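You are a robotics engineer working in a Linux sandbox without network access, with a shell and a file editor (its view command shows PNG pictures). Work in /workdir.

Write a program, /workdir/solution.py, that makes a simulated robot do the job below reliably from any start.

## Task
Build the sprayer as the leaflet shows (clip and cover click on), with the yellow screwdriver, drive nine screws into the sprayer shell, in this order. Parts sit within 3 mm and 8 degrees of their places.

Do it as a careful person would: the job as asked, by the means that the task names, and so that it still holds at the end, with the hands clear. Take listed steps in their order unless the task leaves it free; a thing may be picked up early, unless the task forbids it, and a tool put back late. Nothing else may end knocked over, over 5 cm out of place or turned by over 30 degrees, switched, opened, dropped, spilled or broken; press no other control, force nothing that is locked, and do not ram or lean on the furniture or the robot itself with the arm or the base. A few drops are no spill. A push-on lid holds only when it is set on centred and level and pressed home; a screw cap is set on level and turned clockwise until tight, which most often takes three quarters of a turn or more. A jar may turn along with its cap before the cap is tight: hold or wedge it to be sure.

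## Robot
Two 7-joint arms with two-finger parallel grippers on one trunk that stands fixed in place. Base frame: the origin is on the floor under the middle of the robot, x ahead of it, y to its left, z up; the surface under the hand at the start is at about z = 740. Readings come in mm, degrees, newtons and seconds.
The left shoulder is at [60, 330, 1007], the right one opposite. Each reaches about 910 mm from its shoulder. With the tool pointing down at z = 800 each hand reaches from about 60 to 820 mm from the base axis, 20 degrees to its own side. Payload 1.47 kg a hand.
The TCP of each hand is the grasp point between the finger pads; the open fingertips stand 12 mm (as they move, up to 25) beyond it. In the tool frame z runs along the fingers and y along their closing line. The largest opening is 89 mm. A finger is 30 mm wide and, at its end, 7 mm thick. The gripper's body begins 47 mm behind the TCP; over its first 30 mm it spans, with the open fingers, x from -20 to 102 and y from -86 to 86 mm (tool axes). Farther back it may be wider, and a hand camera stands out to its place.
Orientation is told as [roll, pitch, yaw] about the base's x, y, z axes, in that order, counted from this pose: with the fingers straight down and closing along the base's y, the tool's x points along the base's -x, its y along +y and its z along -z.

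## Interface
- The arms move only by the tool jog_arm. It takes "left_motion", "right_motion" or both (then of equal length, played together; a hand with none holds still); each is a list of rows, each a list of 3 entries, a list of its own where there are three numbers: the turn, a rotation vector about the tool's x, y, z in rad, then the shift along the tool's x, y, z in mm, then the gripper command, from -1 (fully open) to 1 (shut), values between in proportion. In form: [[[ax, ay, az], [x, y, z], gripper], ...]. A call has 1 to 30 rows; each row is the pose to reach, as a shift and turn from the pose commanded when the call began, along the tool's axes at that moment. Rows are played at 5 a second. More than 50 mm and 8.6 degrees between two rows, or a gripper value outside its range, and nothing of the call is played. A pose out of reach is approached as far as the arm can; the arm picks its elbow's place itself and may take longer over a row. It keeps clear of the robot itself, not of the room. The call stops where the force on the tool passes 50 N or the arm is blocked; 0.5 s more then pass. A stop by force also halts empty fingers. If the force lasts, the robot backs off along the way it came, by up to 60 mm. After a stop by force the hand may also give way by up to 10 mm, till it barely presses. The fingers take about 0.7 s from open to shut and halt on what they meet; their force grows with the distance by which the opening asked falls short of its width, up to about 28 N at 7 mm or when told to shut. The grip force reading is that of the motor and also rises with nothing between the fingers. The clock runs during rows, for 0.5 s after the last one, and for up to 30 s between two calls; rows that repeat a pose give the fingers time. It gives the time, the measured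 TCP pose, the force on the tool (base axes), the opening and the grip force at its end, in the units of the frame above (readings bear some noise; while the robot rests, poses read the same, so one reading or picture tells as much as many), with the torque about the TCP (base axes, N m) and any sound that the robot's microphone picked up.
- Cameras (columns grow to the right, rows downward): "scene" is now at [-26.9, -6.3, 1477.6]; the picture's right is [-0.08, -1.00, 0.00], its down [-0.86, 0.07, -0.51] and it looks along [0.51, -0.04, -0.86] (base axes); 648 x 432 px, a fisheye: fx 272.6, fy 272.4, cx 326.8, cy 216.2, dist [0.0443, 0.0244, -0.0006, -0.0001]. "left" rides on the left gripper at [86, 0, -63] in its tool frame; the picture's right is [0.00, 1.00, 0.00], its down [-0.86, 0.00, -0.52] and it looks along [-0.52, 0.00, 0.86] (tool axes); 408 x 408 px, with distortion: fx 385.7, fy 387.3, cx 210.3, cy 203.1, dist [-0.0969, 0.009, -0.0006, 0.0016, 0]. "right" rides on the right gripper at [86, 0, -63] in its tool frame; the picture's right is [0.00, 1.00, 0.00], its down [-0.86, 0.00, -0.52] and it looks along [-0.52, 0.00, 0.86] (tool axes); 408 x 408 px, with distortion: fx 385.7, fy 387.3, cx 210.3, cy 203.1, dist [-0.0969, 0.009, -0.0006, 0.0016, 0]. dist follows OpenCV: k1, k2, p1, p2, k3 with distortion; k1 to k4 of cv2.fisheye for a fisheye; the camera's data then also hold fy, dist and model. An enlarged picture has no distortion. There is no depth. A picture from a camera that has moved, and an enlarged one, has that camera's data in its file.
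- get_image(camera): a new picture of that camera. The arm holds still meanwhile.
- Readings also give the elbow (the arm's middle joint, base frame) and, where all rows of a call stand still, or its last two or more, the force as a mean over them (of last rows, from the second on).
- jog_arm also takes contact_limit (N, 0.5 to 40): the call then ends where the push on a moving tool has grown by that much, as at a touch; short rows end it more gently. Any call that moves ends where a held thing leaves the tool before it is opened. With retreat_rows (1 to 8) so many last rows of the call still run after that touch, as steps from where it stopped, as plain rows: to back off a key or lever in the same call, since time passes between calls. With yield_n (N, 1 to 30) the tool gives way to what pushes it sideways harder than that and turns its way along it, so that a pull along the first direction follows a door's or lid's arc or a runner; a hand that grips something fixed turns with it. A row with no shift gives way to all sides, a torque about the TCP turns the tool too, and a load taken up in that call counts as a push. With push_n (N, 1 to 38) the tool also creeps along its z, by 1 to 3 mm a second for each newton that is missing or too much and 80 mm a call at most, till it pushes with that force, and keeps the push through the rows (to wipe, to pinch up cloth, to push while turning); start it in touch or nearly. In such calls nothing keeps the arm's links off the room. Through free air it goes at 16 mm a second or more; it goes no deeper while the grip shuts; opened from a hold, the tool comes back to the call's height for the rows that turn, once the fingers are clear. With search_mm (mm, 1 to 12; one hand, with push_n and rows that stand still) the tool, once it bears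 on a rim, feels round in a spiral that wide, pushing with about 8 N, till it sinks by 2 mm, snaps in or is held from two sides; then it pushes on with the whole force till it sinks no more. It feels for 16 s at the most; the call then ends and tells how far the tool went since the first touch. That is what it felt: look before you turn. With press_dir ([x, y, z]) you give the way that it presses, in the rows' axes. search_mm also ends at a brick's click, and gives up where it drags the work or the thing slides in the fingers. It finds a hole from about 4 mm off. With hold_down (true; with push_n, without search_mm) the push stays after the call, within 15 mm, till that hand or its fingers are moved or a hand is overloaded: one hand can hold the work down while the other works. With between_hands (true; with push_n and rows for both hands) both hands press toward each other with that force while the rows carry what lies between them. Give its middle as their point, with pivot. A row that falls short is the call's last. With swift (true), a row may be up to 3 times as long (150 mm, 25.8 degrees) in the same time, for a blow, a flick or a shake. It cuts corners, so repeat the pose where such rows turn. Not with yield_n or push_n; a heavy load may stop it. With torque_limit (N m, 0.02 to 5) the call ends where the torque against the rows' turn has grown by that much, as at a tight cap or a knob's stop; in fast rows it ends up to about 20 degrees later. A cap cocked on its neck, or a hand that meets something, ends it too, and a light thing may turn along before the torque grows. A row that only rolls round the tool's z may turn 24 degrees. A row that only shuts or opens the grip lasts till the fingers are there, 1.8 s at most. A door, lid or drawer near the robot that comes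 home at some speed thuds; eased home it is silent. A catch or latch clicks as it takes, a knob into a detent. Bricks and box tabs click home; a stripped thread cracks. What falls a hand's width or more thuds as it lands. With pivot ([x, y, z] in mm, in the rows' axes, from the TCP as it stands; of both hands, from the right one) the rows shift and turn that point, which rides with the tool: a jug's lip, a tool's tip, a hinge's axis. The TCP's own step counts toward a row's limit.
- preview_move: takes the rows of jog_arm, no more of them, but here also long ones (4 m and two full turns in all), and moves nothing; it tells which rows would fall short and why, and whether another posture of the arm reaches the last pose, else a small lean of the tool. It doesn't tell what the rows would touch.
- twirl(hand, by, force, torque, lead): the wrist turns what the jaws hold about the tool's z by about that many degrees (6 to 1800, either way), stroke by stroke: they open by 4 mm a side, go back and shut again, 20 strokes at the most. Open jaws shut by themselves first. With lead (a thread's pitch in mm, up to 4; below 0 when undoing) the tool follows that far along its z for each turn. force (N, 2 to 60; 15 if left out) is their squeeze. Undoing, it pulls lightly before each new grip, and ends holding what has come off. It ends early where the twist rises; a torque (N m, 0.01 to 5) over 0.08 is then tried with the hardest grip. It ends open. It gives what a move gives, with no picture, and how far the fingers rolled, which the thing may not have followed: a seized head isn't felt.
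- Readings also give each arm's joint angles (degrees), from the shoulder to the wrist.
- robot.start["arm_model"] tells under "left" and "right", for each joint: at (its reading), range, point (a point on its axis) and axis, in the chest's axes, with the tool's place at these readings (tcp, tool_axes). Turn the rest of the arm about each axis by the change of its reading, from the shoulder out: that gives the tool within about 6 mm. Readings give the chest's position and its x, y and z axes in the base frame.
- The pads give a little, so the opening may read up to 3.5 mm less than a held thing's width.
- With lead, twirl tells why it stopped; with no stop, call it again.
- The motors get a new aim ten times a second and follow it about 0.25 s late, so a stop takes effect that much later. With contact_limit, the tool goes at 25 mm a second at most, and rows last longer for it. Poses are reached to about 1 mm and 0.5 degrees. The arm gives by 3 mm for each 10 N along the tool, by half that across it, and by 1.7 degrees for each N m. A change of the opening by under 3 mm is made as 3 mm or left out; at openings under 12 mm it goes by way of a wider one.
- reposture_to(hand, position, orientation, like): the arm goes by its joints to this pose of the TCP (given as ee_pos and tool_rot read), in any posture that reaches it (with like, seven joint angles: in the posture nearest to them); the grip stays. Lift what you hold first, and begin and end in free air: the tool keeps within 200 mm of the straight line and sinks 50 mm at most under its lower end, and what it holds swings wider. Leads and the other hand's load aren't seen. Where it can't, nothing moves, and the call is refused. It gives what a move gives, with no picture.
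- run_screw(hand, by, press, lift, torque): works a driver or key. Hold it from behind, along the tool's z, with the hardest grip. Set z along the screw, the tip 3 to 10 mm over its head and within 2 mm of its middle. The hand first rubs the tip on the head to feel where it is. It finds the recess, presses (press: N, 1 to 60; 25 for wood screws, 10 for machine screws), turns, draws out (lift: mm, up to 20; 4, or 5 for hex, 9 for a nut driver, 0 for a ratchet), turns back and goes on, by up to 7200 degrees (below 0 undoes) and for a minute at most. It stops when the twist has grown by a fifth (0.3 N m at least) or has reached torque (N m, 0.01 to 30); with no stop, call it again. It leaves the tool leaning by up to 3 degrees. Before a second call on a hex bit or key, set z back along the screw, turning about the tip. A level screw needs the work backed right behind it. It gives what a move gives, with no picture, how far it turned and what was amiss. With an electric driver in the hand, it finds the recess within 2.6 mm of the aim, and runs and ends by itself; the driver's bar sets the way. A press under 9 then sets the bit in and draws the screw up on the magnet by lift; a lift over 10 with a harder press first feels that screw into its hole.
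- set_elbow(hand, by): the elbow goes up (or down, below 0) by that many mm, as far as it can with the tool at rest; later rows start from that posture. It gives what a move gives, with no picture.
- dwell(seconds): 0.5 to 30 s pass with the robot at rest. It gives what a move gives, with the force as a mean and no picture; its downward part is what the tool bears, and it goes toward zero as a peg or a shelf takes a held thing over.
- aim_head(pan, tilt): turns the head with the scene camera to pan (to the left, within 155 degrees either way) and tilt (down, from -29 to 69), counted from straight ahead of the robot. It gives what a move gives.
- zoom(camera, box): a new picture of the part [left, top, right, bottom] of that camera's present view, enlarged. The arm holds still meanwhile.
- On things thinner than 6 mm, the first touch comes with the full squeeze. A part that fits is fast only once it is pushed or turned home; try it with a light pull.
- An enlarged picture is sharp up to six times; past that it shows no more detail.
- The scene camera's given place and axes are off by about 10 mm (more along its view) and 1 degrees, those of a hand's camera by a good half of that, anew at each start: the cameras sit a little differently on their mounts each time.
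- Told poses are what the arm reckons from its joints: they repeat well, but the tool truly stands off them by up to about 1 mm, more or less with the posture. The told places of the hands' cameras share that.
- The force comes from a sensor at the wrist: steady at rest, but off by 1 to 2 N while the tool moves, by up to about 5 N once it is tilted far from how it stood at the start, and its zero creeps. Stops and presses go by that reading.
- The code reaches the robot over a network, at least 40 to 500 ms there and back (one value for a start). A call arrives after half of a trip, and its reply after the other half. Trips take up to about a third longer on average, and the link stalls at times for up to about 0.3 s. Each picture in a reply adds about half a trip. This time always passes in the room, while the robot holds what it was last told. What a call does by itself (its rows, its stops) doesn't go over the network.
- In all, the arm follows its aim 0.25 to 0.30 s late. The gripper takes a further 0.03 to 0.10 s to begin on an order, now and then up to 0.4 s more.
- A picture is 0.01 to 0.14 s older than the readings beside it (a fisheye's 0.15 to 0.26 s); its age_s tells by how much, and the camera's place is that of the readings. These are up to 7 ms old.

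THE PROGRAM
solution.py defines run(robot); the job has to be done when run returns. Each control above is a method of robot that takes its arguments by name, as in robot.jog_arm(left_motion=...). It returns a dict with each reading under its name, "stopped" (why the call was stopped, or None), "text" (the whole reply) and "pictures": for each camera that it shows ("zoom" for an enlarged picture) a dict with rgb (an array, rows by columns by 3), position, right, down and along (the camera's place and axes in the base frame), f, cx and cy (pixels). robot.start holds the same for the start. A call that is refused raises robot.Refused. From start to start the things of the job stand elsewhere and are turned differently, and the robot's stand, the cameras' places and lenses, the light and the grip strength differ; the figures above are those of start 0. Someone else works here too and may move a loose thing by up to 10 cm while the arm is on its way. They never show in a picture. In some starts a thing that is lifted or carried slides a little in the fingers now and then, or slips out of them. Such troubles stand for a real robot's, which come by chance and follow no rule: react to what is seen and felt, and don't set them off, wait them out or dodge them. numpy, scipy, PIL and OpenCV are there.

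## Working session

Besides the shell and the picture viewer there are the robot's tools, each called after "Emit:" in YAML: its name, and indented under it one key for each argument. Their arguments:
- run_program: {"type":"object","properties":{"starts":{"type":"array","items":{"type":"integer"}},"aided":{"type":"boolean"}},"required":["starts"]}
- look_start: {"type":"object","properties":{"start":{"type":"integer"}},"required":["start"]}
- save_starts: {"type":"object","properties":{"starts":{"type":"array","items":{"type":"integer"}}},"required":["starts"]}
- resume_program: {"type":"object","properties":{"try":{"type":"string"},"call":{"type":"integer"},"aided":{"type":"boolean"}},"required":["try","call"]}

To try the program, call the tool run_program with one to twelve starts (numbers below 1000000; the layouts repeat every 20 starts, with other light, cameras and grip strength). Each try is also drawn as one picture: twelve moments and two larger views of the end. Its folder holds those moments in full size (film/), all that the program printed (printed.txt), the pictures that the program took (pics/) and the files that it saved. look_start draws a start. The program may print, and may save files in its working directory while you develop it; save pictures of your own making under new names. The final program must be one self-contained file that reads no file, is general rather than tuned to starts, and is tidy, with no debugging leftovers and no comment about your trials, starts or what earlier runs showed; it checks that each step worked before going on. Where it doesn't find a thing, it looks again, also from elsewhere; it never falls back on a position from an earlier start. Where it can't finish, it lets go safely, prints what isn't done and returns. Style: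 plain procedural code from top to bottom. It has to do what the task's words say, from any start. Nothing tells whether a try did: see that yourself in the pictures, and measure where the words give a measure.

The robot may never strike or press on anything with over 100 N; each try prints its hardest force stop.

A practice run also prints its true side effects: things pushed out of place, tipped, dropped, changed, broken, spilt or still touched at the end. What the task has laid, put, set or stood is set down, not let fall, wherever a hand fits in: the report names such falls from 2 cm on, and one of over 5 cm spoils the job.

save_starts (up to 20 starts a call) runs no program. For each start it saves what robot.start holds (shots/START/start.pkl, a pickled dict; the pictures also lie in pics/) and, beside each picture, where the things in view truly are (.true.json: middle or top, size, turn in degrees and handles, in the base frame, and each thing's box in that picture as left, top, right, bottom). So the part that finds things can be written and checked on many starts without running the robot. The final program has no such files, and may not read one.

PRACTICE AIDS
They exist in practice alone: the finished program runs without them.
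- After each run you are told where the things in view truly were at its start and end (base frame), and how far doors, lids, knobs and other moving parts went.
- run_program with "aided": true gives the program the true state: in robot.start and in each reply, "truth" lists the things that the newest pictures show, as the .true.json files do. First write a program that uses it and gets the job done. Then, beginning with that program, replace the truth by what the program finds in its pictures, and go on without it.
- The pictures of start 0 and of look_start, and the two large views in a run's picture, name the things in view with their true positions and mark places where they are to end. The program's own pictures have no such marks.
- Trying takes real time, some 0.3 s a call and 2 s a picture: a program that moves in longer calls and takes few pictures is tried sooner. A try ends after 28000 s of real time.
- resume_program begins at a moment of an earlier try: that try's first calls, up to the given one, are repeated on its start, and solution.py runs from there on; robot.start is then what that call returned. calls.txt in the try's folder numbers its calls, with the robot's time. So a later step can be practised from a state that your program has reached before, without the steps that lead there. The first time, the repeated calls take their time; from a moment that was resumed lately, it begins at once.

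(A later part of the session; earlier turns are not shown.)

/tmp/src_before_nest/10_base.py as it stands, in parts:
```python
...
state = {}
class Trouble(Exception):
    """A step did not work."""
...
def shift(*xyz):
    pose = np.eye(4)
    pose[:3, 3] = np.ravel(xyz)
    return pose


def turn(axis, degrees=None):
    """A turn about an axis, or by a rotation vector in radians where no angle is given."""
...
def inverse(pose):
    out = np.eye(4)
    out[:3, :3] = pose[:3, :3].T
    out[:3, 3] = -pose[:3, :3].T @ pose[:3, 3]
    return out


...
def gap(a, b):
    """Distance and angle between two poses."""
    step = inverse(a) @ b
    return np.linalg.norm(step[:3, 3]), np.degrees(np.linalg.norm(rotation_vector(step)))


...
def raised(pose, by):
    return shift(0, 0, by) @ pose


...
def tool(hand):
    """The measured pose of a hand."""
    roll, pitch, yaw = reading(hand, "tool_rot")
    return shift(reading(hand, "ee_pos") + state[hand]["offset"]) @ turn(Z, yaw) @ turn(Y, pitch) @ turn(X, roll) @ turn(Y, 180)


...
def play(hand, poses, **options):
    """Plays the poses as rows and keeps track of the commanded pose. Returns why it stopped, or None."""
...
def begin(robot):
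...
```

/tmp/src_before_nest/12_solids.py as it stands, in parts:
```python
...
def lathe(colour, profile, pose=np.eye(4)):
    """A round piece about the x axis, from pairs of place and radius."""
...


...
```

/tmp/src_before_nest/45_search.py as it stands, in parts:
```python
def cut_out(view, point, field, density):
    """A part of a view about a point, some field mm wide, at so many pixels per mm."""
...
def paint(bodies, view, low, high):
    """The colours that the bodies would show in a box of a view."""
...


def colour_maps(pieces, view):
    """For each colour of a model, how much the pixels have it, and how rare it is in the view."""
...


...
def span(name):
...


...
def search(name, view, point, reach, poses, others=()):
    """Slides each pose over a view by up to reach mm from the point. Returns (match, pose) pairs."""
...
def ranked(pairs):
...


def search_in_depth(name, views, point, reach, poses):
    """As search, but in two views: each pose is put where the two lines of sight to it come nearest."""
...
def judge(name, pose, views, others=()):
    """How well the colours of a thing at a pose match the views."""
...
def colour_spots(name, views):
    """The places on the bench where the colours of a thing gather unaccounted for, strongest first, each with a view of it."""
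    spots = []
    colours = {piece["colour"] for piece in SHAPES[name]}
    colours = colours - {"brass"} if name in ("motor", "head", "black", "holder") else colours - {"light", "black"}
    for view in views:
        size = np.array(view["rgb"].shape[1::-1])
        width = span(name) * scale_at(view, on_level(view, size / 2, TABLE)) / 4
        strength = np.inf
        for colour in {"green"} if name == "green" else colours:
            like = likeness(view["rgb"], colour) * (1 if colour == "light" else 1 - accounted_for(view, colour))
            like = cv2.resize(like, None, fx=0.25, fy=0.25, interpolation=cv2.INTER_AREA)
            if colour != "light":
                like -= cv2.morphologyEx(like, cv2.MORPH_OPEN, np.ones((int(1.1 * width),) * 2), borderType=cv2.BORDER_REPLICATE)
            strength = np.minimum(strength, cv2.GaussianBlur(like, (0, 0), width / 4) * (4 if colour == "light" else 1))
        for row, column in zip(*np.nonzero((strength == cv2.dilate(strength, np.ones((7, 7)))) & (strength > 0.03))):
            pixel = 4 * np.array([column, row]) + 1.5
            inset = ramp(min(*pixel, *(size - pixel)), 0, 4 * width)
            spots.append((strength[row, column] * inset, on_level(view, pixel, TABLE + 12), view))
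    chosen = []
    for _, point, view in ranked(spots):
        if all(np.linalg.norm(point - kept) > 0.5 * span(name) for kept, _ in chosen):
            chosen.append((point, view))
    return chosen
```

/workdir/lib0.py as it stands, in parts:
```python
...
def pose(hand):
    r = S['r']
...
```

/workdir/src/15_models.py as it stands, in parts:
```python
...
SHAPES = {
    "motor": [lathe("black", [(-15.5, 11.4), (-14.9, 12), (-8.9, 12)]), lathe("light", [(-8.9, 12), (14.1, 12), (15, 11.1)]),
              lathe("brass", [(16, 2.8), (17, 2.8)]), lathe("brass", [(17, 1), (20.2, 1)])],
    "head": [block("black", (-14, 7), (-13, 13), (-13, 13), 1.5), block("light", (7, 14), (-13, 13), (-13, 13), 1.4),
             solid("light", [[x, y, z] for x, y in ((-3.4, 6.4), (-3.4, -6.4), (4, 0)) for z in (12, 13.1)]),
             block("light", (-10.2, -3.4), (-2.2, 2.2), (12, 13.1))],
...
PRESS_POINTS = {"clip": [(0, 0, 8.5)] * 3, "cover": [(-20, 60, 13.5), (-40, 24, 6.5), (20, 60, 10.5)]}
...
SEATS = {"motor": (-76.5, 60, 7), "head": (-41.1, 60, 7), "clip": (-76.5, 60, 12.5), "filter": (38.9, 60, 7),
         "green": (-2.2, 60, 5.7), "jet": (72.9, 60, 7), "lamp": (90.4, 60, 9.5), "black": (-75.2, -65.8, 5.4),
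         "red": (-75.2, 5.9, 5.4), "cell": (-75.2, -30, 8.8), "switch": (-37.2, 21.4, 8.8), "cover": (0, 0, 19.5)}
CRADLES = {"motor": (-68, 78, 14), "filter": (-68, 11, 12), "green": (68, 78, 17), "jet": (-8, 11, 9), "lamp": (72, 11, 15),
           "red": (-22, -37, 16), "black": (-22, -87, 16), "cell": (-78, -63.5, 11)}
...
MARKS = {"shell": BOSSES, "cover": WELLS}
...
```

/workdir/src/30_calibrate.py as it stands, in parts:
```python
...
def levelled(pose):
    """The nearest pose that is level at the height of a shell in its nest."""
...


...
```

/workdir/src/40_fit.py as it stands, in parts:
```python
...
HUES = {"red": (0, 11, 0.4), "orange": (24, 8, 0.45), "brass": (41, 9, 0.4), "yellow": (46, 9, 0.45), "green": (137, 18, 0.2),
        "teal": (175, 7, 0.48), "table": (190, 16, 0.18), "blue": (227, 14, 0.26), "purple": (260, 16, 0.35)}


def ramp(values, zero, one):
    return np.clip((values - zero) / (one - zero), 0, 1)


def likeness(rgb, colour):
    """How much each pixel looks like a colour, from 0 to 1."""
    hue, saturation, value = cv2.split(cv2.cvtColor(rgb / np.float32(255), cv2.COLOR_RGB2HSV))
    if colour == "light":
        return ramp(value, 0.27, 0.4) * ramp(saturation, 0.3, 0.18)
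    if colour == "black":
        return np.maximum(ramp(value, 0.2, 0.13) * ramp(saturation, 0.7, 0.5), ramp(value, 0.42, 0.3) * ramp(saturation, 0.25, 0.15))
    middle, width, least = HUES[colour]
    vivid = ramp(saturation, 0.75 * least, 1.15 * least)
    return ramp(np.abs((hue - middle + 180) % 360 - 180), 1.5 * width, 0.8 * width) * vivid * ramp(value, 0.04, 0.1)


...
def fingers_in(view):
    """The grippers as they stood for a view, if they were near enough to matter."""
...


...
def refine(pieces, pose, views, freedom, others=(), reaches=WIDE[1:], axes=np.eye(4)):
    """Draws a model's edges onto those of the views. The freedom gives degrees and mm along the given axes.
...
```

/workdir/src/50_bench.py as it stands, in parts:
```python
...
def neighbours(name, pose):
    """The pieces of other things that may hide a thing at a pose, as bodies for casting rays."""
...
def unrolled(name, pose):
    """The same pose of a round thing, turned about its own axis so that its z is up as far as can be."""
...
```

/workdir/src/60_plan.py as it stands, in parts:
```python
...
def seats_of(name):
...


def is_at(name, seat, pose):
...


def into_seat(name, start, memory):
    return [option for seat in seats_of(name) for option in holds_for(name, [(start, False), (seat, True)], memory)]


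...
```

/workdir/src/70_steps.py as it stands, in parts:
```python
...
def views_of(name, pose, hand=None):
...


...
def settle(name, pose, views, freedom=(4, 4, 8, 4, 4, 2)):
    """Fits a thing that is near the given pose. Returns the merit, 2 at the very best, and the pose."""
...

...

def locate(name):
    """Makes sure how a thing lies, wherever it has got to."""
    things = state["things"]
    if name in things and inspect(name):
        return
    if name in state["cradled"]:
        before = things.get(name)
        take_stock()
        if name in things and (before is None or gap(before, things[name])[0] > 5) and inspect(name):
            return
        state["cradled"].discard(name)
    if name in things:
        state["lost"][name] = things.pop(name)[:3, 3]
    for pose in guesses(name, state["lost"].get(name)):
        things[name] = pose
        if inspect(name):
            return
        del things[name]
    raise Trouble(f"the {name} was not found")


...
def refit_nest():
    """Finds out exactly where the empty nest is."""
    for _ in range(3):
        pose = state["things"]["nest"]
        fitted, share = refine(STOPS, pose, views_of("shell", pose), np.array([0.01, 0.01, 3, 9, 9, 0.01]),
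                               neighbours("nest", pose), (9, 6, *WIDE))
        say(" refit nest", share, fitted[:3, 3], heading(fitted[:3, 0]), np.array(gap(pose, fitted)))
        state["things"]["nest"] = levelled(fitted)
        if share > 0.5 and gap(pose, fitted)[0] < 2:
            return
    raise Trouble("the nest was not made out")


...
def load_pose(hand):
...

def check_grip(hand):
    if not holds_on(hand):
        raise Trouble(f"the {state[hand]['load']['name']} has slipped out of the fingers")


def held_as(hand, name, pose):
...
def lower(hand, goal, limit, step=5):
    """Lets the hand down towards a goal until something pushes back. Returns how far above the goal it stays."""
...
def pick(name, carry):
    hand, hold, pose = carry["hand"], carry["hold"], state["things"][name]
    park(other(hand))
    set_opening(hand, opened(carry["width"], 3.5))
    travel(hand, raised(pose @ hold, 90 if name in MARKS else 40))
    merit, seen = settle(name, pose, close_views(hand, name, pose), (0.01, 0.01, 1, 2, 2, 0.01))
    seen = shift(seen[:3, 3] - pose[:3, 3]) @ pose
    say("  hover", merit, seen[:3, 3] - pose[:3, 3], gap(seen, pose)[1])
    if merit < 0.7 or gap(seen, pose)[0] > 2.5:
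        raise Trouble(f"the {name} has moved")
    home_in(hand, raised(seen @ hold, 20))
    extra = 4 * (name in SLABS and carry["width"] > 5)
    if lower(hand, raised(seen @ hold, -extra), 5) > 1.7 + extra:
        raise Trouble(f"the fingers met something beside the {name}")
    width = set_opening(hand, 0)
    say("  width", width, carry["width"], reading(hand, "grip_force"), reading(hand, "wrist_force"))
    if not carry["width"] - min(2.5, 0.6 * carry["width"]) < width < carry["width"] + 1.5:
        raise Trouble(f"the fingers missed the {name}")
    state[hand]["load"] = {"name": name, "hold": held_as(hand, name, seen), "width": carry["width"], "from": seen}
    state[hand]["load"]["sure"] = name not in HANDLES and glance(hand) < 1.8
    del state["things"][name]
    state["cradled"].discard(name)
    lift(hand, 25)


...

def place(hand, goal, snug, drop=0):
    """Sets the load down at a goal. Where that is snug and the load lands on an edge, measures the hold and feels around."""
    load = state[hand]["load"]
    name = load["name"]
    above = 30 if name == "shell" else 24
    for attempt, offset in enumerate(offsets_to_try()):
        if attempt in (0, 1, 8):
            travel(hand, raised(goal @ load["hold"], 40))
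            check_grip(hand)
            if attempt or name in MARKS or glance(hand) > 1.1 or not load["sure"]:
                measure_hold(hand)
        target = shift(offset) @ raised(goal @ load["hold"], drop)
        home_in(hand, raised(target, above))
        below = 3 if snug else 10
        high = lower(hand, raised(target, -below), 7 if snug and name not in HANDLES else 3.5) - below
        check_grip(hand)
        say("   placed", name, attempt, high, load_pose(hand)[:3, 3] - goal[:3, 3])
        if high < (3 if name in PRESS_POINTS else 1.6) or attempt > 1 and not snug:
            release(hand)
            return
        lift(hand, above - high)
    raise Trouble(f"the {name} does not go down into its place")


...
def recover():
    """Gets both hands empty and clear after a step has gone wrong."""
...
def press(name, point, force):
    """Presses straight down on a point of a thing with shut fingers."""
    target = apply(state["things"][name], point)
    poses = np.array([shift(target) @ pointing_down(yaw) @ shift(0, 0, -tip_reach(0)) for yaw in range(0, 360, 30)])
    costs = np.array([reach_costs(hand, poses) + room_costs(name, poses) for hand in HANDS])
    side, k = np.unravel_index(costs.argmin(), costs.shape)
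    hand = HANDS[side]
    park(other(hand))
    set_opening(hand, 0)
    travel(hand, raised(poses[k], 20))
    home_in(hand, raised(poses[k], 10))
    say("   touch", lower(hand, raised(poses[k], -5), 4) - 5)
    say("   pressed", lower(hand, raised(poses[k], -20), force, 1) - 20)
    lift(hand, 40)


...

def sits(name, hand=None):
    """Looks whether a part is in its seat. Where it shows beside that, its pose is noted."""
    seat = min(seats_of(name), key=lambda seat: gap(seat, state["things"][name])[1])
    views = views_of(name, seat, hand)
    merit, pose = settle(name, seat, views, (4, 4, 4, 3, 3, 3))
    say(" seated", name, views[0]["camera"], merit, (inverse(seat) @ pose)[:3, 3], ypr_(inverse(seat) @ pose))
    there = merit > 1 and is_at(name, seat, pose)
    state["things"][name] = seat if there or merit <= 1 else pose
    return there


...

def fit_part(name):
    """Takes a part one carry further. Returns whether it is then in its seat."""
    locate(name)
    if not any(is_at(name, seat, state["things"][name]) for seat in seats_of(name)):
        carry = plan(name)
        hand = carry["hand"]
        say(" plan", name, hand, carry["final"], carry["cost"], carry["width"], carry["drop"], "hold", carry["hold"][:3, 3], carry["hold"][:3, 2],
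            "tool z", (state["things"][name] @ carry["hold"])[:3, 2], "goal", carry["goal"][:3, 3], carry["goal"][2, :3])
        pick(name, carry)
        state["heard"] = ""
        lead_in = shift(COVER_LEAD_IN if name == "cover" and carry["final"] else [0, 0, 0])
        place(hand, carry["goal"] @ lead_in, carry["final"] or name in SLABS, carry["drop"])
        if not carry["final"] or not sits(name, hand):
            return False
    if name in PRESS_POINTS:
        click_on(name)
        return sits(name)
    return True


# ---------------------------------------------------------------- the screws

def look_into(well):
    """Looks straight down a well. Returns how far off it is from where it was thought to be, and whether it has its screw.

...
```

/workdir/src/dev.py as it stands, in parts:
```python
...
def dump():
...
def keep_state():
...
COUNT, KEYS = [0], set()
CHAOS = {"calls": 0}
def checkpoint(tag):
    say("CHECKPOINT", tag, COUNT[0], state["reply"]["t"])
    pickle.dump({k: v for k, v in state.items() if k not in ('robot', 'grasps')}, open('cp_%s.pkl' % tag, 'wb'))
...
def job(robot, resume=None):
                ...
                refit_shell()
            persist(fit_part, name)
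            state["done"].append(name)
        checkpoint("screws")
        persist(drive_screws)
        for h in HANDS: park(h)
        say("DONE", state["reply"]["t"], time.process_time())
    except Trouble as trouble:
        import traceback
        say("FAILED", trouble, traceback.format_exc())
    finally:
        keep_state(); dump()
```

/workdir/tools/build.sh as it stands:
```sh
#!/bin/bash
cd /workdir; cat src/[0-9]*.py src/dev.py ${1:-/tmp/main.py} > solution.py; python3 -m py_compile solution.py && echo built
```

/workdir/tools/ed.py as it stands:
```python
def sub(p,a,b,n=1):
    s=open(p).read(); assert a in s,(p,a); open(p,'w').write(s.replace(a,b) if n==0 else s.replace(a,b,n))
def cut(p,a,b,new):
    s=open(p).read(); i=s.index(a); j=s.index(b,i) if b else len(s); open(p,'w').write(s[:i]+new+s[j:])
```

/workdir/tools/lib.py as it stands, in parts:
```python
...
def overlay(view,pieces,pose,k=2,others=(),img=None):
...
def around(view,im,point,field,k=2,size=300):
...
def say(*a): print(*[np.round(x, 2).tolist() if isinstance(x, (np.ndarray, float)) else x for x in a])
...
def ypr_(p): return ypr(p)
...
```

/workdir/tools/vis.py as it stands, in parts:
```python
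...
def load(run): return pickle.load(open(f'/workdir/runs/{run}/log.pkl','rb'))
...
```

```bash
cd /workdir; python3 - <<'E'
exec(open('/workdir/tools/ed.py').read())
sub('src/15_models.py','lathe("light", [(-8.9, 12), (14.1, 12), (15, 11.1)])','lathe("steel", [(-8.9, 12), (14.1, 12), (15, 11.1)])')
sub('src/40_fit.py','''    if colour == "light":
        return ramp(value, 0.27, 0.4) * ramp(saturation, 0.3, 0.18)
''','''    if colour in GREYS:
        return ramp(value, *GREYS[colour]) * ramp(saturation, 0.3, 0.18)
''')
sub('src/40_fit.py','''"purple": (260, 16, 0.35)}
''','''"purple": (260, 16, 0.35)}
# The brightness at which a grey begins to count, and from which it counts in full.
GREYS = {"light": (0.27, 0.4), "steel": (0.18, 0.26)}
''')
sub('src/45_search.py','(1 if colour == "light" else 1 - accounted_for','(1 if colour in GREYS else 1 - accounted_for')
sub('src/45_search.py','if colour != "light":','if colour not in GREYS:')
sub('src/45_search.py','(4 if colour == "light" else 1)','(4 if colour in GREYS else 1)')
E
cat > /tmp/seat.py <<'E'
exec(open('/workdir/tools/lib.py').read())
data=[]
for d in sorted(glob.glob('runs/02[78]_*')+glob.glob('runs/032_*')):
    L=pickle.load(open(d+'/log.pkl','rb'))
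    st=pickle.load(open(d+'/cp_cover.pkl','rb'))
    tags=[v['tag'] for v in L]
    # the recheck block: 22 views in order
    names=[n for n in SEATS if n!='cover']
    want=[n for n in names for _ in (0,1)]
    idx=[i for i in range(len(tags)) if tags[i:i+22]==want]
    if not idx: print(d,'none'); continue
    i=idx[0]
    data.append((d,{n:L[i+2*k:i+2*k+2] for k,n in enumerate(names)},st['things']))
pickle.dump(data,open('/tmp/seat.pkl','wb'))
tiles=[]
for n in ('motor','green','lamp','black','switch'):
  for d,V,things in data:
    state['things']=things; state['cradled']=set()
    vs=V[n]; pose=things[n]; o=neighbours(n,pose)
    p,share=refine(SHAPES[n],pose,vs,np.array([4,4,4,3,3,3.]),o)
    j=[judge(n,p,[v],o) for v in vs]
    print(n,d[5:],'%.2f'%share,np.array(j),'tot %.2f'%(share+np.mean(j)))
    if n in('lamp','switch') and share+np.mean(j)<1.35:
        for v in vs: tiles.append(around(v,overlay(v,SHAPES[n],p,2,o),pose[:3,3],55,2,260))
while len(tiles)%6: tiles.append(tiles[0]*0)
im=np.vstack([np.hstack(tiles[i:i+6]) for i in range(0,len(tiles),6)])
cv2.imwrite('/tmp/m.png',im[:,:,::-1])
E
python3 /tmp/seat.py
```

```text
runs/032_start9 none
motor 027_start0 0.90 [0.8  0.41] tot 1.50
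motor 028_start2 0.87 [0.45 0.56] tot 1.37
motor 028_start4 0.68 [ 0.71 -0.4 ] tot 0.83
motor 028_start5 0.93 [0.82 0.38] tot 1.54
motor 028_start6 0.78 [0.77 0.17] tot 1.25
motor 028_start7 0.88 [0.73 0.33] tot 1.41
motor 028_start8 0.88 [0.87 0.16] tot 1.40
motor 032_start1 0.88 [0.9  0.43] tot 1.55
green 027_start0 0.90 [0.   0.96] tot 1.38
green 028_start2 0.95 [0.12 0.68] tot 1.35
green 028_start4 0.78 [0.98 0.07] tot 1.30
green 028_start5 0.96 [0.79 0.96] tot 1.83
green 028_start6 0.88 [ 0.96 -0.01] tot 1.36
green 028_start7 0.97 [0.68 0.61] tot 1.61
green 028_start8 0.97 [0.49 0.67] tot 1.56
green 032_start1 0.95 [0.05 0.72] tot 1.33
lamp 027_start0 0.84 [0.45 0.33] tot 1.23
lamp 028_start2 0.90 [0.97 0.11] tot 1.44
lamp 028_start4 0.92 [0.41 0.97] tot 1.60
lamp 028_start5 0.90 [0.54 0.11] tot 1.23
lamp 028_start6 0.86 [0.36 0.96] tot 1.52
lamp 028_start7 0.96 [0.7  0.96] tot 1.79
lamp 028_start8 0.90 [0.21 0.44] tot 1.22
lamp 032_start1 0.83 [0.9  0.49] tot 1.53
black 027_start0 0.90 [0.44 0.88] tot 1.56
black 028_start2 0.92 [0.89 0.4 ] tot 1.56
black 028_start4 0.76 [0.84 0.53] tot 1.44
black 028_start5 0.92 [0.65 0.81] tot 1.65
black 028_start6 0.77 [0.63 0.49] tot 1.34
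black 028_start7 0.98 [0.93 0.38] tot 1.64
black 028_start8 0.91 [0.84 0.47] tot 1.56
black 032_start1 0.94 [0.94 0.76] tot 1.79
switch 027_start0 0.96 [0.35 0.21] tot 1.24
switch 028_start2 0.94 [0.04 0.84] tot 1.38
switch 028_start4 0.89 [-0.03  0.51] tot 1.13
switch 028_start5 0.97 [0.46 0.88] tot 1.64
switch 028_start6 0.93 [0.56 0.69] tot 1.55
switch 028_start7 1.00 [0.37 0.92] tot 1.64
switch 028_start8 1.00 [0.39 0.68] tot 1.53
switch 032_start1 0.96 [0.   0.33] tot 1.13
```

View /tmp/m.png

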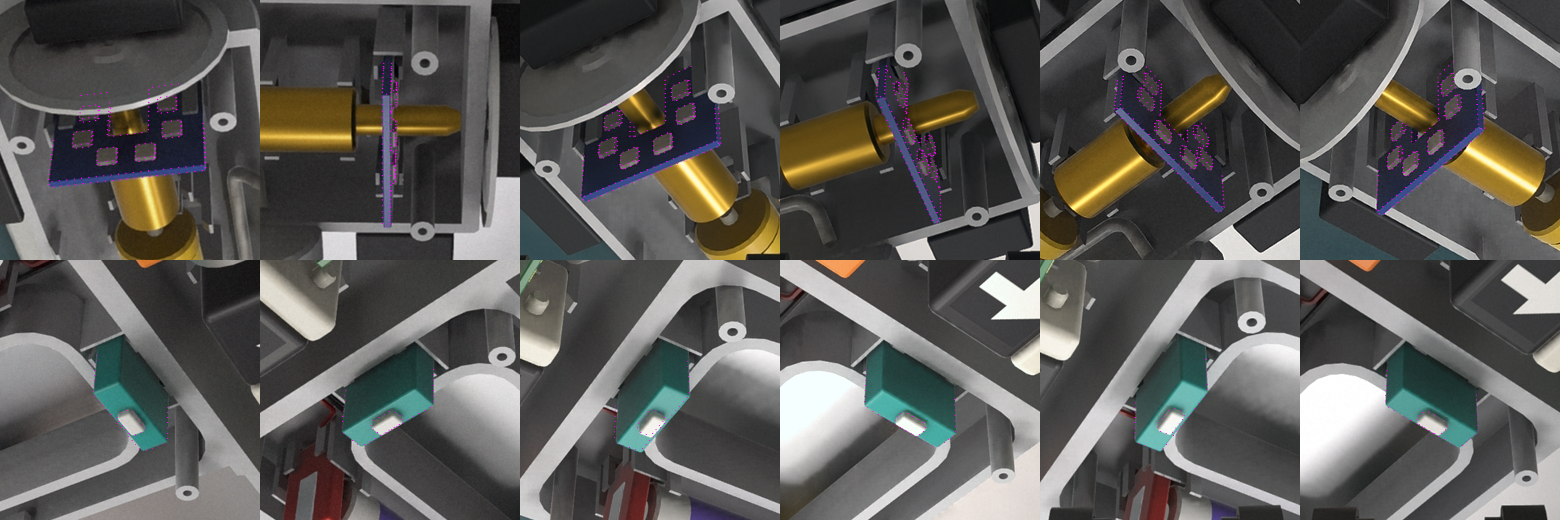

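```bash
cd /workdir; cat > /tmp/seat2.py <<'E'
exec(open('/workdir/tools/lib.py').read())
data=pickle.load(open('/tmp/seat.pkl','rb'))
for n in ('motor','green','lamp','black','switch'):
  for d,V,things in data[:6]:
    state['things']=things; state['cradled']=set()
    vs=V[n]; pose=things[n]; o=neighbours(n,pose)
    p,share=refine(SHAPES[n],pose,vs,np.array([4,4,4,3,3,3.]),o)
    for v in vs:
        j=judge(n,p,[v],o)
        if j>0.45: continue
        small=cut_out(v,p[:3,3],1.8*span(n)+20,2.5)
        size=small['rgb'].shape[0]
        P=paint([(SHAPES[n],p)]+o+fingers_in(v),small,(0,0),(size,size))
        hsv=cv2.cvtColor(small['rgb']/np.float32(255),cv2.COLOR_RGB2HSV)
        out=[]
        for c,(like,rare) in colour_maps(SHAPES[n],small).items():
            m=P==c
            ar=(cv2.dilate(m.astype(np.uint8),np.ones((5,5)))>0)&(P=='')
            if m.sum(): out.append('%s n%d like%.2f rare%.2f hsv%s ar n%d %.2f'%(c,m.sum(),like[m].mean(),rare,np.median(hsv[m],0).round(2),ar.sum(),like[ar].mean() if ar.sum() else 0))
        print(n,d[5:],'%.2f'%j,' | '.join(out))
E
python3 /tmp/seat2.py
```

```text
motor 027_start0 0.41 steel n2405 like0.75 rare0.57 hsv[40.    0.09  0.38] ar n0 0.00 | black n709 like0.83 rare0.65 hsv[40.    0.03  0.21] ar n0 0.00 | brass n55 like0.99 rare1.00 hsv[41.01  0.75  0.3 ] ar n0 0.00
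motor 028_start2 0.45 steel n2273 like0.78 rare0.62 hsv[40.    0.08  0.45] ar n0 0.00 | black n549 like0.69 rare0.77 hsv[30.    0.03  0.28] ar n0 0.00
motor 028_start4 -0.40 steel n1969 like0.42 rare0.54 hsv[26.35  0.15  0.46] ar n0 0.00 | black n428 like0.66 rare0.75 hsv[20.    0.03  0.32] ar n0 0.00
motor 028_start5 0.38 steel n1021 like0.32 rare0.58 hsv[24.44  0.52  0.38] ar n0 0.00 | black n2283 like0.94 rare0.63 hsv[120.     0.04   0.12] ar n0 0.00
motor 028_start6 0.17 steel n2203 like0.57 rare0.71 hsv[30.    0.09  0.36] ar n0 0.00 | black n497 like0.73 rare0.69 hsv[120.     0.04   0.24] ar n0 0.00
motor 028_start7 0.33 steel n1081 like0.35 rare0.60 hsv[23.72  0.55  0.43] ar n0 0.00 | black n2265 like0.91 rare0.63 hsv[240.     0.06   0.14] ar n0 0.00
green 027_start0 0.00 green n1059 like0.33 rare0.99 hsv[132.     0.15   0.31] ar n0 0.00
green 028_start2 0.12 green n1604 like0.42 rare0.99 hsv[133.85   0.18   0.33] ar n0 0.00
green 028_start4 0.07 green n742 like0.37 rare0.99 hsv[105.36   0.33   0.42] ar n0 0.00 | black n158 like0.63 rare0.75 hsv[60.    0.06  0.26] ar n0 0.00 | brass n92 like0.07 rare0.94 hsv[54.87  0.3   0.42] ar n0 0.00 | light n69 like1.00 rare0.66 hsv[50.    0.07  0.66] ar n0 0.00
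green 028_start6 -0.01 green n1062 like0.33 rare0.99 hsv[131.04   0.14   0.31] ar n0 0.00
lamp 027_start0 0.45 blue n2308 like0.77 rare0.97 hsv[230.     0.41   0.18] ar n0 0.00 | light n547 like0.23 rare0.79 hsv[34.29  0.1   0.27] ar n0 0.00
lamp 027_start0 0.33 blue n372 like0.67 rare0.99 hsv[232.59   0.27   0.52] ar n0 0.00 | light n136 like0.47 rare0.81 hsv[233.47   0.06   0.33] ar n0 0.00
lamp 028_start2 0.11 blue n854 like0.48 rare0.99 hsv[228.     0.26   0.28] ar n0 0.00 | light n287 like0.31 rare0.80 hsv[37.5   0.06  0.29] ar n0 0.00
lamp 028_start4 0.41 blue n1439 like0.74 rare0.98 hsv[230.4    0.35   0.22] ar n0 0.00 | light n428 like0.31 rare0.76 hsv[35.   0.1  0.3] ar n0 0.00
lamp 028_start5 0.11 blue n762 like0.55 rare0.99 hsv[228.     0.31   0.25] ar n0 0.00 | light n290 like0.12 rare0.85 hsv[40.    0.05  0.24] ar n0 0.00
lamp 028_start6 0.36 blue n1508 like0.74 rare0.98 hsv[230.     0.37   0.17] ar n0 0.00 | light n431 like0.10 rare0.85 hsv[37.5   0.08  0.24] ar n0 0.00
black 027_start0 0.44 black n538 like0.80 rare0.73 hsv[255.     0.17   0.18] ar n0 0.00 | light n234 like0.53 rare0.83 hsv[255.48   0.08   0.55] ar n0 0.00
black 028_start2 0.40 black n536 like0.69 rare0.75 hsv[225.     0.03   0.22] ar n0 0.00 | light n229 like0.74 rare0.74 hsv[60.    0.07  0.89] ar n0 0.00
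black 028_start7 0.38 black n550 like0.68 rare0.80 hsv[252.92   0.04   0.21] ar n0 0.00 | light n246 like0.70 rare0.67 hsv[165.     0.03   0.56] ar n0 0.00
switch 027_start0 0.35 teal n1256 like0.55 rare0.98 hsv[173.64   0.52   0.3 ] ar n0 0.00 | light n123 like0.97 rare0.68 hsv[60.    0.05  0.75] ar n0 0.00
switch 027_start0 0.21 teal n1390 like0.46 rare0.98 hsv[172.5    0.46   0.25] ar n0 0.00 | light n123 like0.91 rare0.72 hsv[60.    0.04  0.75] ar n0 0.00
switch 028_start2 0.04 teal n1279 like0.33 rare0.99 hsv[172.94   0.42   0.31] ar n0 0.00 | light n137 like0.95 rare0.67 hsv[53.33  0.05  0.87] ar n0 0.00
switch 028_start4 -0.03 teal n1241 like0.29 rare0.99 hsv[173.33   0.39   0.3 ] ar n0 0.00 | light n119 like0.88 rare0.71 hsv[68.57  0.05  0.69] ar n0 0.00
switch 028_start7 0.37 teal n1314 like0.57 rare0.97 hsv[174.34   0.47   0.46] ar n0 0.00 | light n136 like0.97 rare0.52 hsv[165.23   0.03   0.98] ar n0 0.00
```

```bash
cd /workdir; cat > /tmp/seat3.py <<'E'
exec(open('/workdir/tools/lib.py').read())
from multiprocessing import Pool
data=pickle.load(open('/tmp/seat.pkl','rb'))
moves=[shift(0,0,-4),shift(0,0,-7),shift(0,0,-12),shift(4,0,0),shift(-7,0,0),shift(0,4,0),shift(0,-7,0),turn(X,15),turn(Y,-15),turn(Z,15),turn(Z,180),shift(0,0,-4)@turn(Y,15),shift(0,0,-4)@turn(X,-15),shift(0,0,-40)]
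def one(a):
    n,k=a
    d,V,things=data[k]
    state['things']=things; state['cradled']=set()
    vs=V[n]; out=[]
    for i,m in enumerate([np.eye(4)]+moves):
        seat=things[n]@m
        o=neighbours(n,things[n])
        p,share=refine(SHAPES[n],seat,vs,np.array([4,4,4,3,3,3.]),o)
        j=judge(n,p,vs,o); p=unrolled(n,p)
        if is_at(n,unrolled(n,seat),p): out.append((i,share,j))
    return out
with Pool(8) as P:
  for n in SEATS:
    if n=='cover': continue
    R=sum(P.map(one,[(n,k) for k in range(len(data))]),[])
    good=[(s,j) for i,s,j in R if i==0]
    print(n,'true min share %.2f min tot %.2f'%(min(s for s,j in good),min(s+j for s,j in good)))
    for i in range(1,len(moves)+1):
        b=[(s,j) for ii,s,j in R if ii==i]
        if b and max(s+j for s,j in b)>0.6: print('    move',i-1,len(b),'max share %.2f'%max(s for s,j in b),'tot',np.sort([s+j for s,j in b])[::-1][:4])
E
nproc; OMP_NUM_THREADS=1 python3 /tmp/seat3.py
```

```text
2
motor true min share 0.68 min tot 0.83
    move 0 1 max share 0.83 tot [0.92]
    move 1 4 max share 0.69 tot [1.18 1.08 1.03 0.98]
    move 2 3 max share 0.51 tot [0.84 0.83 0.69]
    move 3 2 max share 0.49 tot [0.81 0.73]
    move 4 7 max share 0.51 tot [0.85 0.79 0.74 0.73]
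    move 5 4 max share 0.59 tot [1.01 0.95 0.78 0.72]
    move 6 2 max share 0.45 tot [0.86 0.66]
    move 7 8 max share 0.92 tot [1.55 1.51 1.48 1.45]
    move 11 3 max share 0.67 tot [1.15 1.11 0.92]
    move 12 1 max share 0.84 tot [0.93]
head true min share 0.87 min tot 1.53
    move 1 4 max share 0.43 tot [1.09 0.95 0.91 0.69]
    move 2 7 max share 0.43 tot [0.79 0.76 0.73 0.71]
    move 4 5 max share 0.45 tot [0.69 0.68 0.64 0.58]
    move 6 5 max share 0.36 tot [0.82 0.8  0.78 0.78]
    move 11 3 max share 0.50 tot [0.84 0.72 0.66]
    move 12 1 max share 0.46 tot [0.9]
clip true min share 0.83 min tot 1.79
    move 1 1 max share 0.43 tot [1.41]
    move 2 8 max share 0.67 tot [1.57 1.43 1.39 1.38]
    move 3 2 max share 0.34 tot [0.99 0.9 ]
    move 4 7 max share 0.41 tot [0.61 0.58 0.5  0.48]
    move 5 4 max share 0.76 tot [1.65 1.49 1.31 1.26]
    move 6 4 max share 0.51 tot [1.18 1.14 1.13 1.02]
    move 10 8 max share 0.96 tot [1.93 1.91 1.85 1.85]
filter true min share 0.72 min tot 1.56
    move 2 6 max share 0.38 tot [1.03 0.98 0.97 0.96]
    move 3 5 max share 0.70 tot [1.48 1.44 1.35 1.33]
    move 4 8 max share 0.80 tot [1.48 1.4  1.39 1.34]
    move 6 5 max share 0.34 tot [0.84 0.66 0.65 0.65]
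    move 7 8 max share 0.96 tot [1.86 1.86 1.84 1.84]
    move 10 8 max share 0.96 tot [1.88 1.87 1.84 1.83]
green true min share 0.78 min tot 1.30
    move 0 2 max share 0.78 tot [1.31 0.62]
    move 1 6 max share 0.56 tot [1.13 1.08 0.87 0.75]
    move 2 5 max share 0.57 tot [1.12 1.06 1.02 0.82]
    move 3 5 max share 0.70 tot [1.16 1.15 1.06 0.89]
    move 4 3 max share 0.66 tot [1.03 0.91 0.81]
    move 7 1 max share 0.80 tot [1.58]
    move 8 1 max share 0.46 tot [0.72]
    move 10 8 max share 0.75 tot [1.14 0.92 0.91 0.87]
    move 11 2 max share 0.40 tot [0.68 0.61]
    move 12 4 max share 0.59 tot [0.91 0.71 0.56 0.55]
jet true min share 0.75 min tot 1.49
    move 2 6 max share 0.71 tot [1.12 1.   0.99 0.94]
    move 3 3 max share 0.61 tot [1.45 1.31 1.14]
    move 4 6 max share 0.58 tot [1.39 1.34 1.32 1.28]
    move 5 3 max share 0.54 tot [1.   0.96 0.88]
    move 7 8 max share 0.94 tot [1.84 1.84 1.81 1.8 ]
    move 8 3 max share 0.52 tot [1.22 1.11 0.97]
    move 10 8 max share 0.88 tot [1.72 1.64 1.64 1.64]
lamp true min share 0.83 min tot 1.22
    move 1 6 max share 0.58 tot [1.37 0.92 0.81 0.8 ]
    move 2 7 max share 0.45 tot [1.05 0.67 0.63 0.59]
    move 3 3 max share 0.50 tot [0.78 0.66 0.2 ]
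    move 5 5 max share 0.59 tot [1.04 0.9  0.78 0.57]
    move 6 8 max share 0.61 tot [1.11 0.85 0.75 0.74]
    move 10 8 max share 0.93 tot [1.21 1.2  1.19 1.12]
    move 11 5 max share 0.64 tot [0.91 0.86 0.85 0.82]
    move 12 1 max share 0.47 tot [0.76]
black true min share 0.76 min tot 1.34
    move 0 3 max share 0.86 tot [1.39 1.07 0.87]
    move 1 7 max share 0.77 tot [1.2  1.2  1.15 1.09]
    move 2 6 max share 0.62 tot [0.87 0.81 0.54 0.53]
    move 4 7 max share 0.59 tot [0.68 0.53 0.42 0.28]
    move 6 5 max share 0.43 tot [0.74 0.67 0.62 0.57]
    move 7 3 max share 0.86 tot [1.48 1.12 1.12]
    move 8 4 max share 0.67 tot [1.38 1.21 0.97 0.85]
    move 9 3 max share 0.66 tot [1.35 1.17 1.1 ]
    move 10 8 max share 0.98 tot [1.79 1.65 1.64 1.56]
    move 11 6 max share 0.70 tot [1.25 0.94 0.86 0.86]
    move 12 6 max share 0.68 tot [1.33 0.89 0.82 0.75]
red true min share 0.85 min tot 1.58
    move 1 4 max share 0.71 tot [1.24 1.16 1.09 1.09]
    move 2 8 max share 0.60 tot [1.18 1.03 1.02 0.96]
    move 3 3 max share 0.51 tot [0.6  0.38 0.14]
    move 5 3 max share 0.53 tot [0.63 0.54 0.26]
    move 7 3 max share 0.75 tot [1.23 1.06 0.76]
    move 8 1 max share 0.57 tot [0.98]
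    move 10 8 max share 1.00 tot [1.94 1.77 1.73 1.73]
    move 11 2 max share 0.65 tot [1.05 0.96]
    move 12 4 max share 0.78 tot [1.25 1.1  0.82 0.57]
cell true min share 0.88 min tot 1.73
    move 1 1 max share 0.59 tot [1.28]
    move 2 2 max share 0.63 tot [1.14 0.96]
    move 3 2 max share 0.56 tot [1.26 1.16]
    move 4 7 max share 0.46 tot [0.94 0.93 0.9  0.79]
    move 6 5 max share 0.68 tot [1.44 1.4  1.32 1.32]
    move 8 8 max share 0.99 tot [1.88 1.82 1.82 1.79]
    move 9 2 max share 0.32 tot [1.02 0.97]
    move 10 8 max share 0.79 tot [1.21 1.2  1.18 1.18]
switch true min share 0.89 min tot 1.13
    move 1 6 max share 0.57 tot [0.98 0.71 0.59 0.42]
    move 6 6 max share 0.40 tot [0.62 0.44 0.2  0.13]
    move 7 7 max share 0.84 tot [1.41 1.22 1.19 1.1 ]
    move 8 1 max share 0.72 tot [1.25]
    move 10 8 max share 1.00 tot [1.64 1.64 1.55 1.53]
    move 11 1 max share 0.39 tot [0.61]
    move 12 4 max share 0.59 tot [0.94 0.74 0.34 0.3 ]
```

```bash
cd /workdir; python3 - <<'E'
exec(open('/workdir/tools/ed.py').read())
p='src/70_steps.py'
sub(p,'if merit < 0.7 or gap(seen, pose)[0] > 2.5:','if merit < 0.35 or gap(seen, pose)[0] > 2.5:')
sub(p,'if share > 0.5 and gap(pose, fitted)[0] < 2:','if share > 0.3 and gap(pose, fitted)[0] < 2:')
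sub(p,'''def place(hand, goal, snug, drop=0):''','''def wriggle(hand, goal):
    """Sways the hand under a light push for as long as that lets it sink towards a goal. Returns how far above it stays."""
    high, gain = tool(hand)[2, 3] - goal[2, 3], np.inf
    while high > 1.6 and gain > 0.5:
        sway = [shift(state["things"]["nest"][:3, :3] @ [2.5 * np.sin(2 * phase), 2 * np.sin(phase), 0])
                for phase in np.arange(1, 21) * np.pi / 10]
        play(hand, [step @ raised(goal, high) for step in sway], push_n=3, press_dir=(-tool(hand)[2, :3]).tolist())
        gain, high = high - (tool(hand)[2, 3] - goal[2, 3]), tool(hand)[2, 3] - goal[2, 3]
        say("   wriggle", high)
    return high


def place(hand, goal, snug, drop=0):''')
sub(p,'''        check_grip(hand)
        say("   placed", name, attempt, high, load_pose(hand)[:3, 3] - goal[:3, 3])
        if high < (3 if name in PRESS_POINTS else 1.6) or attempt > 1 and not snug:''','''        check_grip(hand)
        if snug and name == "shell":
            high = wriggle(hand, target)
        say("   placed", name, attempt, high, load_pose(hand)[:3, 3] - goal[:3, 3])
        if high < (3 if name in ("shell", *PRESS_POINTS) else 1.6) or attempt > 1 and not snug:''')
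sub(p,'''    say("   touch", lower(hand, raised(poses[k], -5), 4) - 5)
    say("   pressed", lower(hand, raised(poses[k], -20), force, 1) - 20)
''','''    lower(hand, raised(poses[k], -5), 4)
    lower(hand, raised(poses[k], -20), force, 1)
''')
cut(p,'def sits(name','def fit_part(name)','''def seat_fit(name, seat, views):
    """The merit and the pose of a part in its seat, or close by where that fits the views clearly better."""
    fits = [settle(name, seat, views, (4, 4, 4, 3, 3, 3))]
    if name not in MARKS:
        merit, pose = settle(name, search_in_depth(name, views, seat[:3, 3], 12, [seat])[0][1], views, (8, 8, 8, 3, 3, 3))
        fits.append((merit - 0.2, pose))
    return ranked(fits)[0]


def sits(name, hand=None):
    """Looks whether a part is in its seat. Where it shows beside that, its pose is noted."""
    seat = min(seats_of(name), key=lambda seat: gap(seat, state["things"][name])[1])
    views = views_of(name, seat, hand)
    merit, pose = seat_fit(name, seat, views)
    say(" seated", name, views[0]["camera"], merit, (inverse(seat) @ pose)[:3, 3], ypr_(inverse(seat) @ pose))
    there = merit > 0.8 and is_at(name, seat, pose)
    state["things"][name] = seat if there or merit <= 0.8 else pose
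    return there


def persist(step, *arguments):
    """Repeats a step until it says that it is done, getting the hands clear whenever it has run into trouble."""
    reason, troubled = "it did not come out right", False
    for _ in range(12):
        try:
            if troubled:
                recover()
            troubled = False
            if step(*arguments):
                return
        except (Trouble, state["robot"].Refused) as trouble:
            say("TROUBLE", trouble, state["reply"]["t"])
            reason, troubled = trouble, True
    raise Trouble(reason)


''')
E
cat > /tmp/seat4.py <<'E'
exec(open('/workdir/tools/lib.py').read())
from multiprocessing import Pool
data=pickle.load(open('/tmp/seat.pkl','rb'))
moves=[shift(0,0,-4),shift(0,0,-7),shift(0,0,-12),shift(4,0,0),shift(-7,0,0),shift(0,4,0),shift(0,-7,0),shift(0,0,-4)@turn(Y,15),shift(0,0,-4)@turn(X,-15)]
def one(a):
    n,k=a
    d,V,things=data[k]
    state['things']=things; state['cradled']=set()
    vs=V[n]; out=[]
    for i,m in enumerate([np.eye(4)]+moves):
        seat=things[n]@m
        merit,p=seat_fit(n,seat,vs)
        out.append((i,merit,is_at(n,unrolled(n,seat),p)))
    return out
with Pool(2) as P:
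  for n in SEATS:
    if n=='cover': continue
    R=sum(P.map(one,[(n,k) for k in range(len(data))]),[])
    print(n,'true',[(round(m,2),a) for i,m,a in R if i==0 and (m<1.2 or not a)],'false accepts',[sum(a and m>0.8 for ii,m,a in R if ii==i) for i in range(1,len(moves)+1)])
E
OMP_NUM_THREADS=1 python3 /tmp/seat4.py
```

```text
motor true [(np.float64(0.83), np.True_)] false accepts [np.int64(1), np.int64(3), np.int64(2), np.int64(1), np.int64(1), np.int64(2), np.int64(1), np.int64(3), np.int64(1)]
head true [] false accepts [np.int64(0), np.int64(0), np.int64(0), np.int64(0), np.int64(0), np.int64(0), np.int64(0), np.int64(0), np.int64(0)]
clip true [] false accepts [np.int64(0), np.int64(0), np.int64(0), np.int64(0), np.int64(0), np.int64(0), np.int64(0), np.int64(0), np.int64(0)]
filter true [] false accepts [np.int64(0), np.int64(0), np.int64(0), np.int64(0), np.int64(0), np.int64(0), np.int64(0), np.int64(0), np.int64(0)]
green true [] false accepts [np.int64(1), np.int64(0), np.int64(0), np.int64(0), np.int64(0), np.int64(0), np.int64(0), np.int64(0), np.int64(0)]
jet true [] false accepts [np.int64(0), np.int64(0), np.int64(0), np.int64(1), np.int64(2), np.int64(1), np.int64(0), np.int64(0), np.int64(0)]
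lamp true [] false accepts [np.int64(0), np.int64(0), np.int64(0), np.int64(0), np.int64(0), np.int64(0), np.int64(0), np.int64(0), np.int64(0)]
black true [] false accepts [np.int64(3), np.int64(5), np.int64(2), np.int64(0), np.int64(0), np.int64(0), np.int64(0), np.int64(4), np.int64(2)]
red true [] false accepts [np.int64(0), np.int64(0), np.int64(0), np.int64(0), np.int64(0), np.int64(0), np.int64(0), np.int64(0), np.int64(0)]
cell true [] false accepts [np.int64(0), np.int64(0), np.int64(0), np.int64(0), np.int64(0), np.int64(0), np.int64(0), np.int64(0), np.int64(0)]
switch true [(np.float64(1.13), np.True_), (np.float64(1.13), np.True_)] false accepts [np.int64(0), np.int64(0), np.int64(0), np.int64(0), np.int64(0), np.int64(0), np.int64(0), np.int64(0), np.int64(0)]
```

```bash
cd /workdir; grep -h "placed" runs/02[78]_*/out.txt runs/032_*/out.txt | awk '{print $2, $4}' | python3 -c "
import sys,collections
D=collections.defaultdict(list)
for l in sys.stdin:
    a,b=l.split(); D[a].append(float(b))
for k,v in D.items(): print(k,sorted(v)[:24])
"; grep -h "has moved" runs/0[23]*/out.txt | head; grep -H "inspect" runs/02[78]_*/out.txt runs/032_start1/out.txt | python3 -c "
import sys,re
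for l in sys.stdin:
    m=re.search(r'moved \[([\d.]+), ([\d.]+)',l)
    if float(m[1])>12: print(l[:150].strip())
"; ls runs/032_start1 | head -30
```

```text
motor [-1.62, -1.36, -1.29, -1.04, -1.02, -0.96, -0.77, -0.76, -0.58]
head [-1.42, -1.25, -1.08, -1.05, -1.02, -0.74, -0.06, 0.21, 0.44, 5.12, 6.35, 8.55]
clip [-0.7, -0.65, -0.6, -0.6, -0.47, -0.4, -0.4, -0.35, -0.3, 0.15, 0.24, 0.39, 0.7, 0.84, 1.75, 1.75, 2.07, 2.46, 2.69]
filter [-1.14, -1.06, -1.05, -0.99, -0.96, -0.85, -0.72, -0.67, -0.57, -0.2]
green [-1.44, -0.76, -0.67, -0.56, -0.45, -0.39, -0.38, -0.27, -0.12]
jet [-1.08, -1.06, -0.78, -0.76, -0.66, -0.52, -0.45, -0.44, -0.17]
lamp [-1.76, -0.69, -0.66, -0.55, -0.52, -0.47, -0.26, -0.24, -0.08]
black [-0.73, -0.06, -0.06, 0.08, 0.14, 0.15, 0.23, 0.54, 0.81]
red [-0.48, -0.38, -0.32, -0.17, -0.17, -0.14, -0.0, 0.04, 0.24]
cell [-1.0, -0.87, -0.76, -0.75, -0.58, -0.56, -0.46, -0.37, -0.17]
switch [-2.0, -1.35, -0.65, -0.51, -0.45, -0.36, -0.35, -0.3, -0.22, 7.09]
cover [1.02, 1.22, 1.35, 1.4, 1.61, 2.0, 2.15, 2.4, 12.75, 14.5, 15.0, 15.15, 15.6, 15.66, 15.9, 16.4, 16.49, 17.3, 17.4, 17.52, 18.2, 20.45]
driver [-0.16, -0.04, 0.26, 0.67, 0.76, 0.78, 0.8, 0.93, 1.08]
shell [-0.36, 0.22, 0.38, 0.56, 0.61, 1.6, 4.34, 8.67, 10.87, 17.35, 19.03, 19.45, 19.57, 19.85, 19.93, 19.97, 20.03, 20.11, 20.11, 20.2, 20.25, 20.25, 20.35, 20.53]
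runs/028_start5/out.txt:inspect cover right 2 [507.01, -418.49, 753.19] [61.93, 0.02, -0.09] moved [44.88, 1.06] ground [0.31, 0.09]
calls.txt
cp_black.pkl
cp_cell.pkl
cp_clip.pkl
cp_cover.pkl
cp_filter.pkl
cp_green.pkl
cp_head.pkl
cp_jet.pkl
cp_lamp.pkl
cp_motor.pkl
cp_red.pkl
cp_screws.pkl
cp_shell.pkl
cp_switch.pkl
film
film.png
log.pkl
out.txt
pics
printed.txt
solution.py
```

```bash
cd /workdir; python3 - <<'E'
exec(open('/workdir/tools/ed.py').read())
p='src/70_steps.py'
cut(p,'def persist(step','def fit_part(name)','')
sub(p,'''    locate(name)
    if not any(is_at(name, seat, state["things"][name]) for seat in seats_of(name)):
''','''    locate(name)
    if not in_seat(name):
''')
sub(p,'''        return sits(name)
    return True
''','''        return sits(name)
    return True


def check_part(name):
    """Looks whether a part is still in its seat, and puts it in anew if not. Returns whether it is then there."""
    return in_seat(name) and sits(name) or fit_part(name)
''')
sub('src/60_plan.py','''def into_seat(name''','''def in_seat(name):
    return name in state["things"] and any(is_at(name, seat, state["things"][name]) for seat in seats_of(name))


def into_seat(name''')
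open('src/80_run.py','w').write('''

# ---------------------------------------------------------------- the job

def persist(step, *arguments):
    """Repeats a step for as long as it answers no or runs into trouble, after which the hands are first got clear."""
    reason, troubled = "it did not come out right", False
    for _ in range(12):
        try:
            if troubled:
                recover()
            troubled = False
            if step(*arguments) in (None, True):
                return
        except Exception as trouble:
            say("TROUBLE", trouble, state["reply"]["t"], "" if isinstance(trouble, Trouble) else "BUG " + traceback.format_exc())
            reason, troubled = trouble, True
    raise Trouble(reason)


def take_step(name):
    """Does one step of the leaflet, with the checks that belong before it."""
    if name == "screws":
        persist(drive_screws)
    elif name in SEATS:
        if name == "cover":
            for part in UNLATCHED:
                persist(check_part, part)
        if name in ("filter", "cover"):
            persist(refit_shell)
        persist(fit_part, name)
    elif not in_seat("shell"):
        persist(refit_nest)
        persist(fit_part, "shell")
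        state["things"]["shell"] = levelled(state["things"]["shell"])
        persist(refit_shell)


def run(robot):
    """Builds the sprayer, drives its screws and leaves the hands clear."""
    steps = ["shell", *SEATS, "screws"]
    try:
        begin(robot)
        persist(calibrate)
        persist(take_stock)
        for name in steps:
            checkpoint(name)
            take_step(name)
            state["done"].append(name)
    except Trouble as trouble:
        say("FAILED", trouble)
        print(f"Stopped: {trouble}. Not done: {', '.join(name for name in steps if name not in state['done'])}.")
    try:
        persist(recover)
    except Trouble as trouble:
        say("FAILED", trouble)
        print(f"The hands could not be got clear: {trouble}.")
    say("DONE", state["done"][-1:], state["reply"]["t"], time.process_time())
''')
sub('src/15_models.py','''CRADLES = {''','''UNLATCHED = [name for name in SEATS if name not in ("motor", "clip", "cover")]
CRADLES = {''')
cut('src/dev.py','def checkpoint(tag)',None,'''import traceback
def checkpoint(tag):
    say("CHECKPOINT", tag, COUNT[0], state["reply"]["t"])
    say("=====", tag, state["reply"]["t"], time.process_time())
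    pickle.dump({k: v for k, v in state.items() if k not in ('robot', 'grasps')}, open('cp_%s.pkl' % tag, 'wb'))
def restore(robot, path):
    state.update(pickle.load(open(path, 'rb')), robot=robot, grasps={})
whole = run
def job(robot, resume=None, until=None):
    try:
        if not resume:
            return whole(robot)
        restore(robot, resume)
        try:
            for name in ["shell", *SEATS, "screws"]:
                if name in state["done"] or name == "shell" and state["done"]: continue
                checkpoint(name)
                take_step(name)
                state["done"].append(name)
                if name == until: break
        except Trouble as trouble:
            say("FAILED", trouble)
        persist(recover)
        say("DONE", state["done"][-1:], state["reply"]["t"], time.process_time())
    finally:
        keep_state(); dump()
''')
E
cat /tmp/main.py; tools/build.sh
```

```text
def run(robot):
    job(robot)
built
```

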